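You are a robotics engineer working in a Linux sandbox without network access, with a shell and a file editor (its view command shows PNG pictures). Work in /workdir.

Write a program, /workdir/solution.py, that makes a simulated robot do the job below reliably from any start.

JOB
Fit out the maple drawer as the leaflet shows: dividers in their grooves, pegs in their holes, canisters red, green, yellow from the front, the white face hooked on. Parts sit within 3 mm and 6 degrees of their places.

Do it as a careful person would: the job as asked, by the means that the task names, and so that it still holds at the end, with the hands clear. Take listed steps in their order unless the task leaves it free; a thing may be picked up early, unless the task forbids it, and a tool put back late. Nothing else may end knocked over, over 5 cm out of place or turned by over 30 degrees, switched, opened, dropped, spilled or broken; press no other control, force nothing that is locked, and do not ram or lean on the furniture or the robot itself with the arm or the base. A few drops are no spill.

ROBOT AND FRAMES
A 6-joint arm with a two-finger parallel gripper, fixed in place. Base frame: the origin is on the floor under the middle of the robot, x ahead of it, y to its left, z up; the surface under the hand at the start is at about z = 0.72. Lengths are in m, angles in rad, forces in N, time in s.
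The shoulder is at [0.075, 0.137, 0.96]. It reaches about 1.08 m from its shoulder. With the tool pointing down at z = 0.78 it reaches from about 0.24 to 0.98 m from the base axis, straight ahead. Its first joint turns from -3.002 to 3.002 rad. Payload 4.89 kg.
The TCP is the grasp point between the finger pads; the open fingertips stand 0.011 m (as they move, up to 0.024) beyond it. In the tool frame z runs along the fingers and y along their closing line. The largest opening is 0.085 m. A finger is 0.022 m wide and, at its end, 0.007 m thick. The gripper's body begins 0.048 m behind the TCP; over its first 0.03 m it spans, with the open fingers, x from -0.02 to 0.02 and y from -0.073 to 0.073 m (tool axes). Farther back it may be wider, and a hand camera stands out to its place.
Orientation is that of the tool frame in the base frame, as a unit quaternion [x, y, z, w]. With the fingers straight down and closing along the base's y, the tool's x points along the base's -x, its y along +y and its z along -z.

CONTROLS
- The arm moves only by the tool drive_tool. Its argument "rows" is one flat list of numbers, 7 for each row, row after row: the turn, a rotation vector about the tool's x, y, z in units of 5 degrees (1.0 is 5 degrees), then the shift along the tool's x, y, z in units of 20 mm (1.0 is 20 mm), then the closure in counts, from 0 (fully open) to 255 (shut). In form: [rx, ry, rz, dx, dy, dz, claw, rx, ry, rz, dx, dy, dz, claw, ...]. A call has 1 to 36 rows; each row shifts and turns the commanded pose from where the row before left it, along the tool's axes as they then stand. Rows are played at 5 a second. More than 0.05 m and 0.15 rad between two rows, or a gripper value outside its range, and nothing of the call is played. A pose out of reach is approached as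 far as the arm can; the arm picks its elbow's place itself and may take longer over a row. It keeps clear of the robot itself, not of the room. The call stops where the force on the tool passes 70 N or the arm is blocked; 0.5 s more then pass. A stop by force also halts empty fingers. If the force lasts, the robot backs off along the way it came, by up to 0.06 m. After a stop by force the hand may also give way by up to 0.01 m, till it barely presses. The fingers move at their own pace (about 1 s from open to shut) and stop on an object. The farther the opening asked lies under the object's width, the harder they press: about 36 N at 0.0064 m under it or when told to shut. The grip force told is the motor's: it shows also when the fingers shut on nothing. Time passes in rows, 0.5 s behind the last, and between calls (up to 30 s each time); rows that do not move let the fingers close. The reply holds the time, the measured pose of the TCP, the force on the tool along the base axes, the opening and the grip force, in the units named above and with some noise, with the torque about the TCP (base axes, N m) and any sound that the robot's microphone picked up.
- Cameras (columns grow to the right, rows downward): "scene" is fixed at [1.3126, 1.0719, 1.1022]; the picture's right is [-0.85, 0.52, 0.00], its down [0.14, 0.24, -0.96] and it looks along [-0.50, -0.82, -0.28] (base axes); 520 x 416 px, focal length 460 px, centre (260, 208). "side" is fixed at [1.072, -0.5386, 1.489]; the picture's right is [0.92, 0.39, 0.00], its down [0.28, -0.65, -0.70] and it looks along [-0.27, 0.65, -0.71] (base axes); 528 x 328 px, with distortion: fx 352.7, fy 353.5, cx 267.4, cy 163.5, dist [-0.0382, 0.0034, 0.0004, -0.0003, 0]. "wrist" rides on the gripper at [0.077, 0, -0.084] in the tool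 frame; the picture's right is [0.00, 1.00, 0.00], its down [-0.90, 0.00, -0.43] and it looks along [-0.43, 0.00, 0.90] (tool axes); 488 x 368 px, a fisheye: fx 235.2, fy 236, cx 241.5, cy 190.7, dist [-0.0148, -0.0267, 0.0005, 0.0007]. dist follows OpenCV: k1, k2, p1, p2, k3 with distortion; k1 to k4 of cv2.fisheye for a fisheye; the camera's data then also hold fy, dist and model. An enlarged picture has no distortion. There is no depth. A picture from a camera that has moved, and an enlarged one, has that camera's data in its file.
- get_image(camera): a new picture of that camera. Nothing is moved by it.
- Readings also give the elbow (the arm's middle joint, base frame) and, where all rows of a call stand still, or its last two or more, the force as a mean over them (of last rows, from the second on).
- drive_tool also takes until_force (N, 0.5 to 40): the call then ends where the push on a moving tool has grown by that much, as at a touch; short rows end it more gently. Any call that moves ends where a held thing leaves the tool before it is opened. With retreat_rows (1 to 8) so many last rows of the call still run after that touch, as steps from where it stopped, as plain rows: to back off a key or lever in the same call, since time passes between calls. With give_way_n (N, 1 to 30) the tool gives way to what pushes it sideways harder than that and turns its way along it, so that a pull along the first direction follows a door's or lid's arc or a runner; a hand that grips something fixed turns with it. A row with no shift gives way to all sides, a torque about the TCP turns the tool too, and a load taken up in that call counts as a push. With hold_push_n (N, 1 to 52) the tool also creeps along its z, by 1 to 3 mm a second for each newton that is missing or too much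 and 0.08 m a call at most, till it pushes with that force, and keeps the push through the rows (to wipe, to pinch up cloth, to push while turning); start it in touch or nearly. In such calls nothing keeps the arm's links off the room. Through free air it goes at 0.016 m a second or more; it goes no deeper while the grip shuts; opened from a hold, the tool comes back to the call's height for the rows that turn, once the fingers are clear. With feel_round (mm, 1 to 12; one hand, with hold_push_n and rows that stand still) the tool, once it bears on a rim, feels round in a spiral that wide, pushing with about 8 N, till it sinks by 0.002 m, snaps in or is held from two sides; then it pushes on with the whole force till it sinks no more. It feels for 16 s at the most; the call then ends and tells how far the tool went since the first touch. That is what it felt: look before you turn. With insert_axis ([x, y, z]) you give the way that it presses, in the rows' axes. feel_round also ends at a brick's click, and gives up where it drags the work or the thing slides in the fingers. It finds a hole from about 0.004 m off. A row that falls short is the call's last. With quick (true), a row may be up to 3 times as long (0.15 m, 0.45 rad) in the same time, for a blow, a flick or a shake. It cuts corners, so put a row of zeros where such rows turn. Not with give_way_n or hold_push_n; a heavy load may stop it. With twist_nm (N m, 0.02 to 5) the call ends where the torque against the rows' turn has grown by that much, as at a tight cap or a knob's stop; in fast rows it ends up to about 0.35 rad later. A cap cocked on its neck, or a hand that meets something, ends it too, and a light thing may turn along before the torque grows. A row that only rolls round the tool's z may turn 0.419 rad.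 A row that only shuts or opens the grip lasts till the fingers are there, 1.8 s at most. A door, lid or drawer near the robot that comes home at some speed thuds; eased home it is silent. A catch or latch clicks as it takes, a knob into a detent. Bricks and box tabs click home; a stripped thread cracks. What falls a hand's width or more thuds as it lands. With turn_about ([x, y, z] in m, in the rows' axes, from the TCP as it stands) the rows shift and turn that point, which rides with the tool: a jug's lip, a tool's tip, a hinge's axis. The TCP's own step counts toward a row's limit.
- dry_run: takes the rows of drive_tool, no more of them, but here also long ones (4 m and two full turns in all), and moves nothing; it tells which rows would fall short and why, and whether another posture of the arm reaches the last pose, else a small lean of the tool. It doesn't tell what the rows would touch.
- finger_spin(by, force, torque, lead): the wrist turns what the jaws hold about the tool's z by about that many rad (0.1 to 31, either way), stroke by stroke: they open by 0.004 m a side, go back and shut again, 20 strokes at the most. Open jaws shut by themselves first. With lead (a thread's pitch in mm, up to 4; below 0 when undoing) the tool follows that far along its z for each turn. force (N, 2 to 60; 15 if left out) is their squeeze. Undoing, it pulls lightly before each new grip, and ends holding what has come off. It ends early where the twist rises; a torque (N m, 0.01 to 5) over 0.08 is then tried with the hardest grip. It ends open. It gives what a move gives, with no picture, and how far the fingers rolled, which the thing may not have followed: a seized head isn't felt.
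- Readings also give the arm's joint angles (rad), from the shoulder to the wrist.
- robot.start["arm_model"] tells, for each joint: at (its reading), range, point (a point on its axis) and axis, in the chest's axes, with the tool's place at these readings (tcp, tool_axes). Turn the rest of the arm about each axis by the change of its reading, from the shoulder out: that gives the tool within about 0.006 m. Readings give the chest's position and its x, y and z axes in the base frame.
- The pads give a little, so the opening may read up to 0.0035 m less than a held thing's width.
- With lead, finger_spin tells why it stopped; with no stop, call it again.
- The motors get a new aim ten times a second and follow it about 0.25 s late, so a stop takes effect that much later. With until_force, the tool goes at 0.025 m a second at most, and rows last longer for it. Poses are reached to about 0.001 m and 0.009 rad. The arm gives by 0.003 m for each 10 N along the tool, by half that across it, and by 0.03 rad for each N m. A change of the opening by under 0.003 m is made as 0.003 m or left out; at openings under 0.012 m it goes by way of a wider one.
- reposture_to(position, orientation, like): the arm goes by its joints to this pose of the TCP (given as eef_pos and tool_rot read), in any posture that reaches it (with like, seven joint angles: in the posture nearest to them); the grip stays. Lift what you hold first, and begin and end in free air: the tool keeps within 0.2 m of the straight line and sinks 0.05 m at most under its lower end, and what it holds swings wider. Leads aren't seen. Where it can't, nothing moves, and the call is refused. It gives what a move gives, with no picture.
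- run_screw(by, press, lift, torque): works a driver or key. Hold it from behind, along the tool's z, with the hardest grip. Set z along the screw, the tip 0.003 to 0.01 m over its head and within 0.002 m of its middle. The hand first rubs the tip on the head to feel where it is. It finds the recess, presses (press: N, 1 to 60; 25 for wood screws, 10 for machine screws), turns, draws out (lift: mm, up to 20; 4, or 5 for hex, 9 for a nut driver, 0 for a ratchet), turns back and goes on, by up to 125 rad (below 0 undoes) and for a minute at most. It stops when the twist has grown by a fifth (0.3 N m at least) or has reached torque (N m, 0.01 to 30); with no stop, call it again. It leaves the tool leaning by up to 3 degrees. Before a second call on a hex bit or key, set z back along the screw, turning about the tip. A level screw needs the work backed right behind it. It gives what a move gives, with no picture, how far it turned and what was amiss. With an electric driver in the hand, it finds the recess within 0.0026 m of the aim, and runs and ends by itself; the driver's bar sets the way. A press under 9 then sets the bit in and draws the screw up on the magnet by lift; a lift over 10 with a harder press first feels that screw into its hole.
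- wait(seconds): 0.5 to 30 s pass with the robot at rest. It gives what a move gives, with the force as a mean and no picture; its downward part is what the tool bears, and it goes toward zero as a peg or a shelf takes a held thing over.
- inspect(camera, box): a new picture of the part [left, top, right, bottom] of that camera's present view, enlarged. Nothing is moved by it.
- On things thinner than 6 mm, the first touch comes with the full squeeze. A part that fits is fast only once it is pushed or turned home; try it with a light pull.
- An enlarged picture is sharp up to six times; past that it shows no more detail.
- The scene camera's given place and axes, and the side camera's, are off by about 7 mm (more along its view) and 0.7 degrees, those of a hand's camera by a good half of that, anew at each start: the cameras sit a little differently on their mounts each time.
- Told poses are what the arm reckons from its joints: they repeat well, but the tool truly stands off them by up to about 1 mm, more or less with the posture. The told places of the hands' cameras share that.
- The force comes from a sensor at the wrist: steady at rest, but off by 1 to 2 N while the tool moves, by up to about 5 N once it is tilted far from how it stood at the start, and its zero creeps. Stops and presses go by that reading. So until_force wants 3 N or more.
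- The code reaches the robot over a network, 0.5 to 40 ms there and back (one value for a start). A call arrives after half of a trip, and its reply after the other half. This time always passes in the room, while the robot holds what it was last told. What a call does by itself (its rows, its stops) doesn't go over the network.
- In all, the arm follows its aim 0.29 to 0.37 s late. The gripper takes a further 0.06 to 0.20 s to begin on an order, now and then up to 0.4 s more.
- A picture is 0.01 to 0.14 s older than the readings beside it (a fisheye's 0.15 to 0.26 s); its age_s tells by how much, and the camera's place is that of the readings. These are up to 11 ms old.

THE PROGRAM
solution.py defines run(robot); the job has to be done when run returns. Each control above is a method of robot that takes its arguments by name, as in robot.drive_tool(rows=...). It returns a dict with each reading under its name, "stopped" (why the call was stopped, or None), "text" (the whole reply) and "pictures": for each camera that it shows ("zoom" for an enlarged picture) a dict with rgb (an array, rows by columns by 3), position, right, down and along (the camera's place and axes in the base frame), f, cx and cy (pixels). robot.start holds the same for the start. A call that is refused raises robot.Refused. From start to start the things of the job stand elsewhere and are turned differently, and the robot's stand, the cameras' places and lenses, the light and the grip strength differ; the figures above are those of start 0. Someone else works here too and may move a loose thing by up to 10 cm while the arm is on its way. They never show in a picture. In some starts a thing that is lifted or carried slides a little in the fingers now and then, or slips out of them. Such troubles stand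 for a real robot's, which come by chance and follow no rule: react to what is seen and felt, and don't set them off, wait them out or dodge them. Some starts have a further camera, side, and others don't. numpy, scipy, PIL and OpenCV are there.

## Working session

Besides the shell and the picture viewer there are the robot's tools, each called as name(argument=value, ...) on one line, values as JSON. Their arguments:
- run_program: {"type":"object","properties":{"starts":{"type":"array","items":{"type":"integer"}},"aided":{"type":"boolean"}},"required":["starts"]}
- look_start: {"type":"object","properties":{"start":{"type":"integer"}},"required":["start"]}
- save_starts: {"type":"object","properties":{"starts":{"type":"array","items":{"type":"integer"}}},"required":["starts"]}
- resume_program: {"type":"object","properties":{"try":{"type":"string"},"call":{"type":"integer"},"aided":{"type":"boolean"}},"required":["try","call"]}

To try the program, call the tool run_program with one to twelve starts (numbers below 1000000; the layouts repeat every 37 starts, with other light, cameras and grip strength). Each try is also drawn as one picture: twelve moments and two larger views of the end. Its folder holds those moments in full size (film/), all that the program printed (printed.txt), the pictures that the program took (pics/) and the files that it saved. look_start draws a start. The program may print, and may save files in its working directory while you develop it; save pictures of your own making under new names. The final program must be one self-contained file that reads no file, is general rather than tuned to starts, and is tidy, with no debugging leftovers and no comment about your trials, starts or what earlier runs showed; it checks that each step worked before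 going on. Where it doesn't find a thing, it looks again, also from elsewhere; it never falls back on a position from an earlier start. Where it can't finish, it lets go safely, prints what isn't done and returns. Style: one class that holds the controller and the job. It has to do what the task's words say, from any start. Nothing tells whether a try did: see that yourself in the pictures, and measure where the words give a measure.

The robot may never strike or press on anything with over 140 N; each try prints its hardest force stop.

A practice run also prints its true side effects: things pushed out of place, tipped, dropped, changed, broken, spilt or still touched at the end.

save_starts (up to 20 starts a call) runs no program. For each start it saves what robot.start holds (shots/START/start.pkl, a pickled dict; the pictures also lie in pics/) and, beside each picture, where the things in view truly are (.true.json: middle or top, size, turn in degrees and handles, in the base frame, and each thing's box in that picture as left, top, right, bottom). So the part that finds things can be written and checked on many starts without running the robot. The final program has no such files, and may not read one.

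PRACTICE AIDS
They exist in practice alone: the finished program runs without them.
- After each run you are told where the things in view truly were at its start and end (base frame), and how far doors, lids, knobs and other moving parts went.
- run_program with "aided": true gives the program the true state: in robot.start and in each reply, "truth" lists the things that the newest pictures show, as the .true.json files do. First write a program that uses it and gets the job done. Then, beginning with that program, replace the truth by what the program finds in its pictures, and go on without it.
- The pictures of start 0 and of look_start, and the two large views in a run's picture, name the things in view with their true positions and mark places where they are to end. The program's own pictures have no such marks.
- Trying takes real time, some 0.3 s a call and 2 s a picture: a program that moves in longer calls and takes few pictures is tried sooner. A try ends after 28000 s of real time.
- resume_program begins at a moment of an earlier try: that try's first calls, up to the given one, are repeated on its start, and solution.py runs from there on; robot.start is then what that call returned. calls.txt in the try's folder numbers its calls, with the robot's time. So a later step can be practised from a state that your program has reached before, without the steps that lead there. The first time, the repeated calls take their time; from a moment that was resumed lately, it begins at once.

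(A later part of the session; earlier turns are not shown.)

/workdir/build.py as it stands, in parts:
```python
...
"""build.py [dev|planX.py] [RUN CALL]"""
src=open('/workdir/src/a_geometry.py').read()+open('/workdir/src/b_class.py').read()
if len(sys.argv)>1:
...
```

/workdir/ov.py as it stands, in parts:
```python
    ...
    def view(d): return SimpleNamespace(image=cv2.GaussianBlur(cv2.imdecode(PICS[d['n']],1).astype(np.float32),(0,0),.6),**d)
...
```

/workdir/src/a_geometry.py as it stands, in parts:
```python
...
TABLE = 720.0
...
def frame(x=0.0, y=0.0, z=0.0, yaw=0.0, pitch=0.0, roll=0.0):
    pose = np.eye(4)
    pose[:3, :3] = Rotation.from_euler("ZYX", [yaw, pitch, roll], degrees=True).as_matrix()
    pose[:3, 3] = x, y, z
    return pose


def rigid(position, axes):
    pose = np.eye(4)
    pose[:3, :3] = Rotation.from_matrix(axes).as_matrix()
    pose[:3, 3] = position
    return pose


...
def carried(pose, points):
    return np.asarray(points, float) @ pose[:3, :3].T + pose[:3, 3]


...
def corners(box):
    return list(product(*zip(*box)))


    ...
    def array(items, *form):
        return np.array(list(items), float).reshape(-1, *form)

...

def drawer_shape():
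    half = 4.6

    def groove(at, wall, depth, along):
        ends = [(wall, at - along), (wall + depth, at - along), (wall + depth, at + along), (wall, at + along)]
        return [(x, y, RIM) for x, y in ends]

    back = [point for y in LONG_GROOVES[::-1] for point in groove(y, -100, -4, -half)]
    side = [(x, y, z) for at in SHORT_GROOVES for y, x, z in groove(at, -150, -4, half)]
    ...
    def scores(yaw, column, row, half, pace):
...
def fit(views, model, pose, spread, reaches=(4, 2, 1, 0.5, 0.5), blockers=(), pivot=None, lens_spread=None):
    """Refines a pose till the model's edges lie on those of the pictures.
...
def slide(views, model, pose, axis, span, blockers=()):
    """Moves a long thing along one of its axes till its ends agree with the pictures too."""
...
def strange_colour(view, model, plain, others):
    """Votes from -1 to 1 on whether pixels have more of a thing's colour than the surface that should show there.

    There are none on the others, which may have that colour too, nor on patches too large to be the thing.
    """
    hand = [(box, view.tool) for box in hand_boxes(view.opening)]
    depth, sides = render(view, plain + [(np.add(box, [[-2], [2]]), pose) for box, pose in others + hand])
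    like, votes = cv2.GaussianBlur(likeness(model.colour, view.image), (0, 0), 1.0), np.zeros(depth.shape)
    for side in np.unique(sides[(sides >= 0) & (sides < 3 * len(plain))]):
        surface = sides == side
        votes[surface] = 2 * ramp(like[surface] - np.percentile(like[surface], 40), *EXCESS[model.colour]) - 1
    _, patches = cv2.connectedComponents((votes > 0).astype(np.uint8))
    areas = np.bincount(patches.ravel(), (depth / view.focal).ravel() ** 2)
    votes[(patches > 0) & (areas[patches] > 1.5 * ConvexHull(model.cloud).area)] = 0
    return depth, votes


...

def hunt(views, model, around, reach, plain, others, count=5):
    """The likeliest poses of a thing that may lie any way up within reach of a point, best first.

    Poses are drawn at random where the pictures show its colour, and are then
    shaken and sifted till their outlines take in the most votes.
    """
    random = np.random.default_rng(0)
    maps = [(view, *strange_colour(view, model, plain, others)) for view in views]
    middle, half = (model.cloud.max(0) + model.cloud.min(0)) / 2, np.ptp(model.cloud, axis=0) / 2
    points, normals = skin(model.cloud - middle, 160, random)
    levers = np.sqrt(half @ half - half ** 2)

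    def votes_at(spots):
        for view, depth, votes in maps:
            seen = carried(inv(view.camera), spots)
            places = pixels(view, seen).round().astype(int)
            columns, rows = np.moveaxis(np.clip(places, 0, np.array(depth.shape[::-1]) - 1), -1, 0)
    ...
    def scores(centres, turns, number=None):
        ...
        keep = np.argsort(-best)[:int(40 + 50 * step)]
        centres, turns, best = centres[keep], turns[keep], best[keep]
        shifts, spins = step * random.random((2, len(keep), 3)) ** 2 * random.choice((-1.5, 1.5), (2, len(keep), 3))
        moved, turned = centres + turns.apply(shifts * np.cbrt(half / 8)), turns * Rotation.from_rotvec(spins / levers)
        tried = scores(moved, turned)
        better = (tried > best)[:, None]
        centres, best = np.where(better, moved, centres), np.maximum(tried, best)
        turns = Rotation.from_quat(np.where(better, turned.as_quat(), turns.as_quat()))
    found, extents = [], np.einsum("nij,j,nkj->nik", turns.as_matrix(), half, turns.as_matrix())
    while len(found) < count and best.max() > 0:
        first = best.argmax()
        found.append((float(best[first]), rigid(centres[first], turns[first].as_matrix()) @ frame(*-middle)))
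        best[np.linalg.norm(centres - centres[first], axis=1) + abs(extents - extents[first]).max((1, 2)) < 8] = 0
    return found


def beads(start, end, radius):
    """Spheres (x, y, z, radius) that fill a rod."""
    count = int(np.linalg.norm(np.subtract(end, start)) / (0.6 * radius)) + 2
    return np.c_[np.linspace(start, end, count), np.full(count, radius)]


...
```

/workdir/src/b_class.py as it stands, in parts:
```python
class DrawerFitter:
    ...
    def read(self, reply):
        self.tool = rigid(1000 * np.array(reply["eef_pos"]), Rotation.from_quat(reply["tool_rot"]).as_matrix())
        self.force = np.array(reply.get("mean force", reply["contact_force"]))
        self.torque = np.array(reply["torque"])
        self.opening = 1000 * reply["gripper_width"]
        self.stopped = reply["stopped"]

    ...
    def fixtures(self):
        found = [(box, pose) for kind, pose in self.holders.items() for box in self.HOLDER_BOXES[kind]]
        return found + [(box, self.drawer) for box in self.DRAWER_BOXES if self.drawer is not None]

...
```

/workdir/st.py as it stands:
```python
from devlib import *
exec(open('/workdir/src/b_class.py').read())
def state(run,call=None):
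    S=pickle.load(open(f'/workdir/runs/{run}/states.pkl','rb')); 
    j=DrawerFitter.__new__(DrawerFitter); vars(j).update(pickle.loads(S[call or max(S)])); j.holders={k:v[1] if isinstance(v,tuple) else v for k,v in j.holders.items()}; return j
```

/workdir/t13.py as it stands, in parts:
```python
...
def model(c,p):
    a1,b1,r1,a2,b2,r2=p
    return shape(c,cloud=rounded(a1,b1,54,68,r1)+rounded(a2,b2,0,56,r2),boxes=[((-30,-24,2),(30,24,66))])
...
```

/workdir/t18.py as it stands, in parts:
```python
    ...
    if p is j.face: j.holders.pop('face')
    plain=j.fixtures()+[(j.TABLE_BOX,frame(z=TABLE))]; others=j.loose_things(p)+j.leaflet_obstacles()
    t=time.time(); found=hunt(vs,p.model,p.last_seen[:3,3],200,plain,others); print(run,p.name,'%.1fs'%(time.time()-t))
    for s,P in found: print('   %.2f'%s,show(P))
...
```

View /workdir/view/a.png

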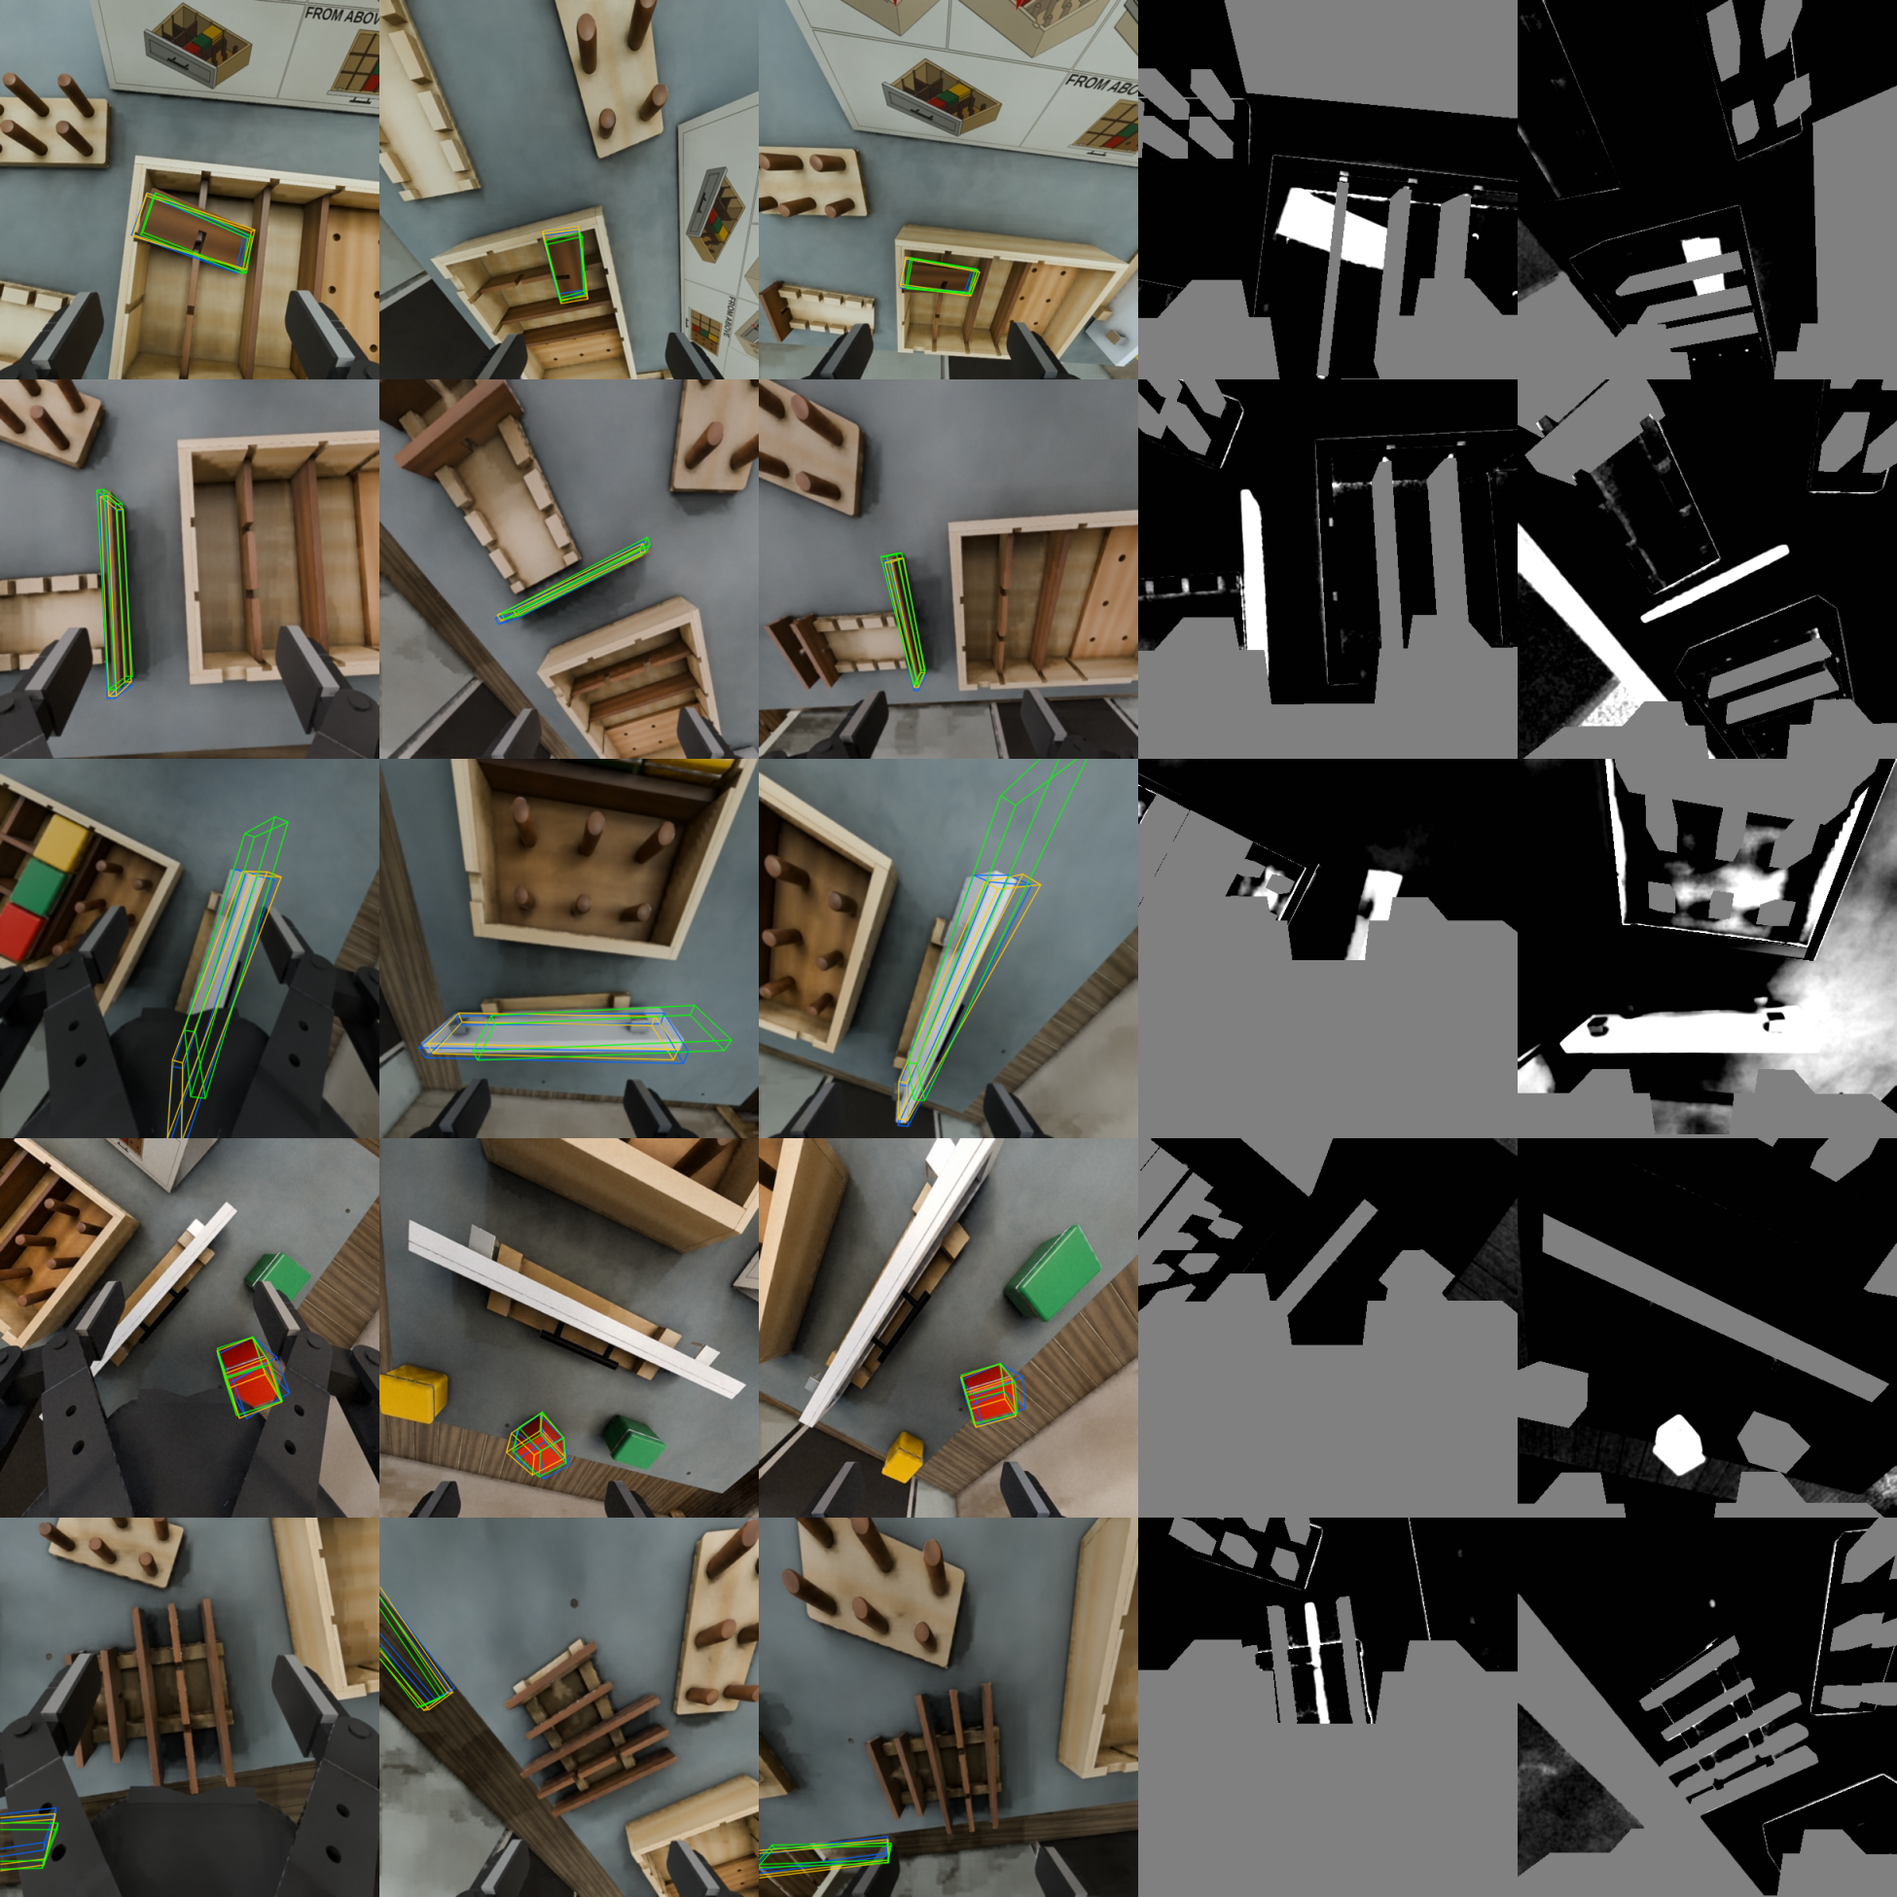

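```bash
cd /workdir && python3 - <<'EOF'
p='src/a_geometry.py'; s=open(p).read()
def rep(a,b):
    global s
    assert s.count(a)==1,(s.count(a),a); s=s.replace(a,b)
rep('''    There are none on the others, which may have that colour too, nor on patches too large to be the thing.
''','''    There are none on the others, which may have that colour too.
''')
rep('''    _, patches = cv2.connectedComponents((votes > 0).astype(np.uint8))
    areas = np.bincount(patches.ravel(), (depth / view.focal).ravel() ** 2)
    votes[(patches > 0) & (areas[patches] > 1.5 * ConvexHull(model.cloud).area)] = 0
''','')
rep('''def hunt(views, model, around, reach, plain, others, count=5):
    """The likeliest poses of a thing that may lie any way up within reach of a point, best first.

    Poses are drawn at random where the pictures show its colour, and are then
    shaken and sifted till their outlines take in the most votes.
    """
''','''def fit_freely(views, model, pose, solids):
    """Fits a thing that may lie any way up among the (box, pose) pairs."""
    blockers = [(np.array([box], float), where) for box, where in solids]
    extents, spread = np.ptp(model.cloud, axis=0), (8, 8, 8, 12, 12, 12)
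    pose = fit(views, model, pose, spread, (5, 3, 2), blockers, pivot=pose @ frame(*middle_of(model))).pose
    pose = slide(views, model, pose, extents.argmax(), extents.max() / 7, blockers)
    return fit(views, model, pose, spread, (2, 1.2, 0.7), blockers, pivot=pose @ frame(*middle_of(model)))


def hunt(views, model, around, reach, plain, others, guess):
    """The likeliest poses of a thing that may lie any way up within reach of a point, best first.

    Poses are drawn at random where the pictures show its colour, and are then
    shaken and sifted till their outlines take in the most votes. The best of
    them, and the guess, are fitted to the edges.
    """
''')
rep("middle, half = (model.cloud.max(0) + model.cloud.min(0)) / 2, np.ptp","middle, half = middle_of(model), np.ptp")
a=s.index('    found, extents = [], np.einsum'); b=s.index('def beads(start')
s=s[:a]+'''    poses, extents = [guess], np.einsum("nij,j,nkj->nik", turns.as_matrix(), half, turns.as_matrix())
    while len(poses) < 7 and best.max() > 0:
        first = best.argmax()
        poses.append(rigid(centres[first], turns[first].as_matrix()) @ frame(*-middle))
        best[np.linalg.norm(centres - centres[first], axis=1) + abs(extents - extents[first]).max((1, 2)) < 8] = 0
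    fits = [fit_freely(views, model, pose, plain + others) for pose in poses]
    best = scores(np.array([carried(found.pose, middle) for found in fits]),
                  Rotation.from_matrix([found.pose[:3, :3] for found in fits]))
    return sorted(((float(score * found.quality), found.pose) for score, found in zip(best, fits)),
                  key=lambda item: -item[0])


'''+s[b:]
rep('''def drawer_shape():''','''def middle_of(model):
    return (model.cloud.min(0) + model.cloud.max(0)) / 2


def drawer_shape():''')
open(p,'w').write(s)
s=open('t18.py').read()
s=s.replace("plain=j.fixtures()+[(j.TABLE_BOX,frame(z=TABLE))]","G=np.array(j.ground+list(carried(j.drawer,corners(((-112,-162,0),(112,162,0)))))); plain=j.fixtures()+[(((*G.min(0)[:2]-10,-100),(*G.max(0)[:2]+(10,40),0)),frame(z=TABLE))]").replace("plain,others); print","plain,others,p.last_seen); print")
open('t18.py','w').write(s)
EOF
python3 t18.py 021_start22 021_start25 020_start14 021_start13 021_start28
```

```text
021_start22 back short divider 3.5s
   0.90 (790.05 84.71 779.05 | -102.75 -22.62 92.89)
   0.90 (790.05 84.71 779.06 | -102.74 -22.63 92.91)
   0.90 (790.05 84.71 779.08 | -102.75 -22.66 92.98)
   0.90 (790.05 84.71 779.06 | -102.75 -22.64 92.93)
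   0.84 (746.01 93.75 776.89 | 77.25 22.67 86.96)
   0.61 (789.61 86.26 782.46 | -102.32 -21.36 110.79)
   -0.06 (719.13 78.95 873.26 | 86.85 -3.78 3.44)
021_start25 second plain divider 3.5s
   0.63 (786.52 -108.90 719.13 | 0.38 0.27 -0.85)
   0.62 (786.53 -108.86 719.13 | 0.38 0.27 -0.79)
   0.54 (786.58 -108.25 764.18 | 0.43 0.06 179.36)
   0.54 (786.54 -108.25 764.17 | 0.43 0.05 179.28)
   0.27 (788.07 -105.44 731.50 | 0.50 -0.79 6.82)
   0.25 (785.34 -110.63 769.63 | 0.05 -6.51 -172.53)
   -0.11 (776.56 -26.59 821.10 | -0.11 -0.05 2.21)
020_start14 white face 5.5s
   0.03 (843.36 406.40 741.41 | -170.56 0.07 7.62)
   0.03 (841.08 407.61 727.05 | -170.89 2.23 11.25)
   0.03 (840.78 417.94 819.85 | 6.85 1.99 175.19)
   0.02 (836.09 406.01 738.08 | -168.14 -7.70 10.02)
   0.01 (852.77 409.18 736.03 | -168.93 -1.17 11.34)
   0.01 (849.78 408.02 735.75 | -172.55 7.99 9.80)
   -0.00 (872.56 377.43 815.73 | -2.68 4.26 2.29)
021_start13 first plain divider 3.8s
   0.31 (886.44 18.92 725.41 | 4.04 0.30 -0.06)
   0.29 (886.77 18.34 724.50 | 4.09 -0.27 -0.73)
   0.27 (886.55 18.91 769.59 | -175.90 0.31 -179.30)
   0.27 (886.54 19.05 769.66 | -175.88 0.25 -178.27)
   0.26 (886.56 19.02 769.65 | -175.90 0.22 -178.23)
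   0.10 (885.52 23.38 759.84 | -176.07 0.02 -171.94)
   0.00 (886.78 18.85 768.33 | 4.04 3.13 -1.34)
021_start28 long notched divider 3.6s
   0.26 (860.33 -131.91 725.52 | -1.48 -0.32 0.19)
   0.26 (860.34 -131.90 725.51 | -1.48 -0.32 0.21)
   0.26 (860.34 -131.91 725.52 | -1.48 -0.32 0.20)
   0.20 (859.71 -131.34 769.58 | 178.40 1.35 -176.09)
   0.20 (859.75 -131.36 769.65 | 178.41 1.34 -176.15)
   0.16 (866.69 -133.50 743.33 | -1.14 -11.54 -2.98)
   0.11 (863.84 -131.99 749.23 | -1.42 -3.18 -1.25)
```

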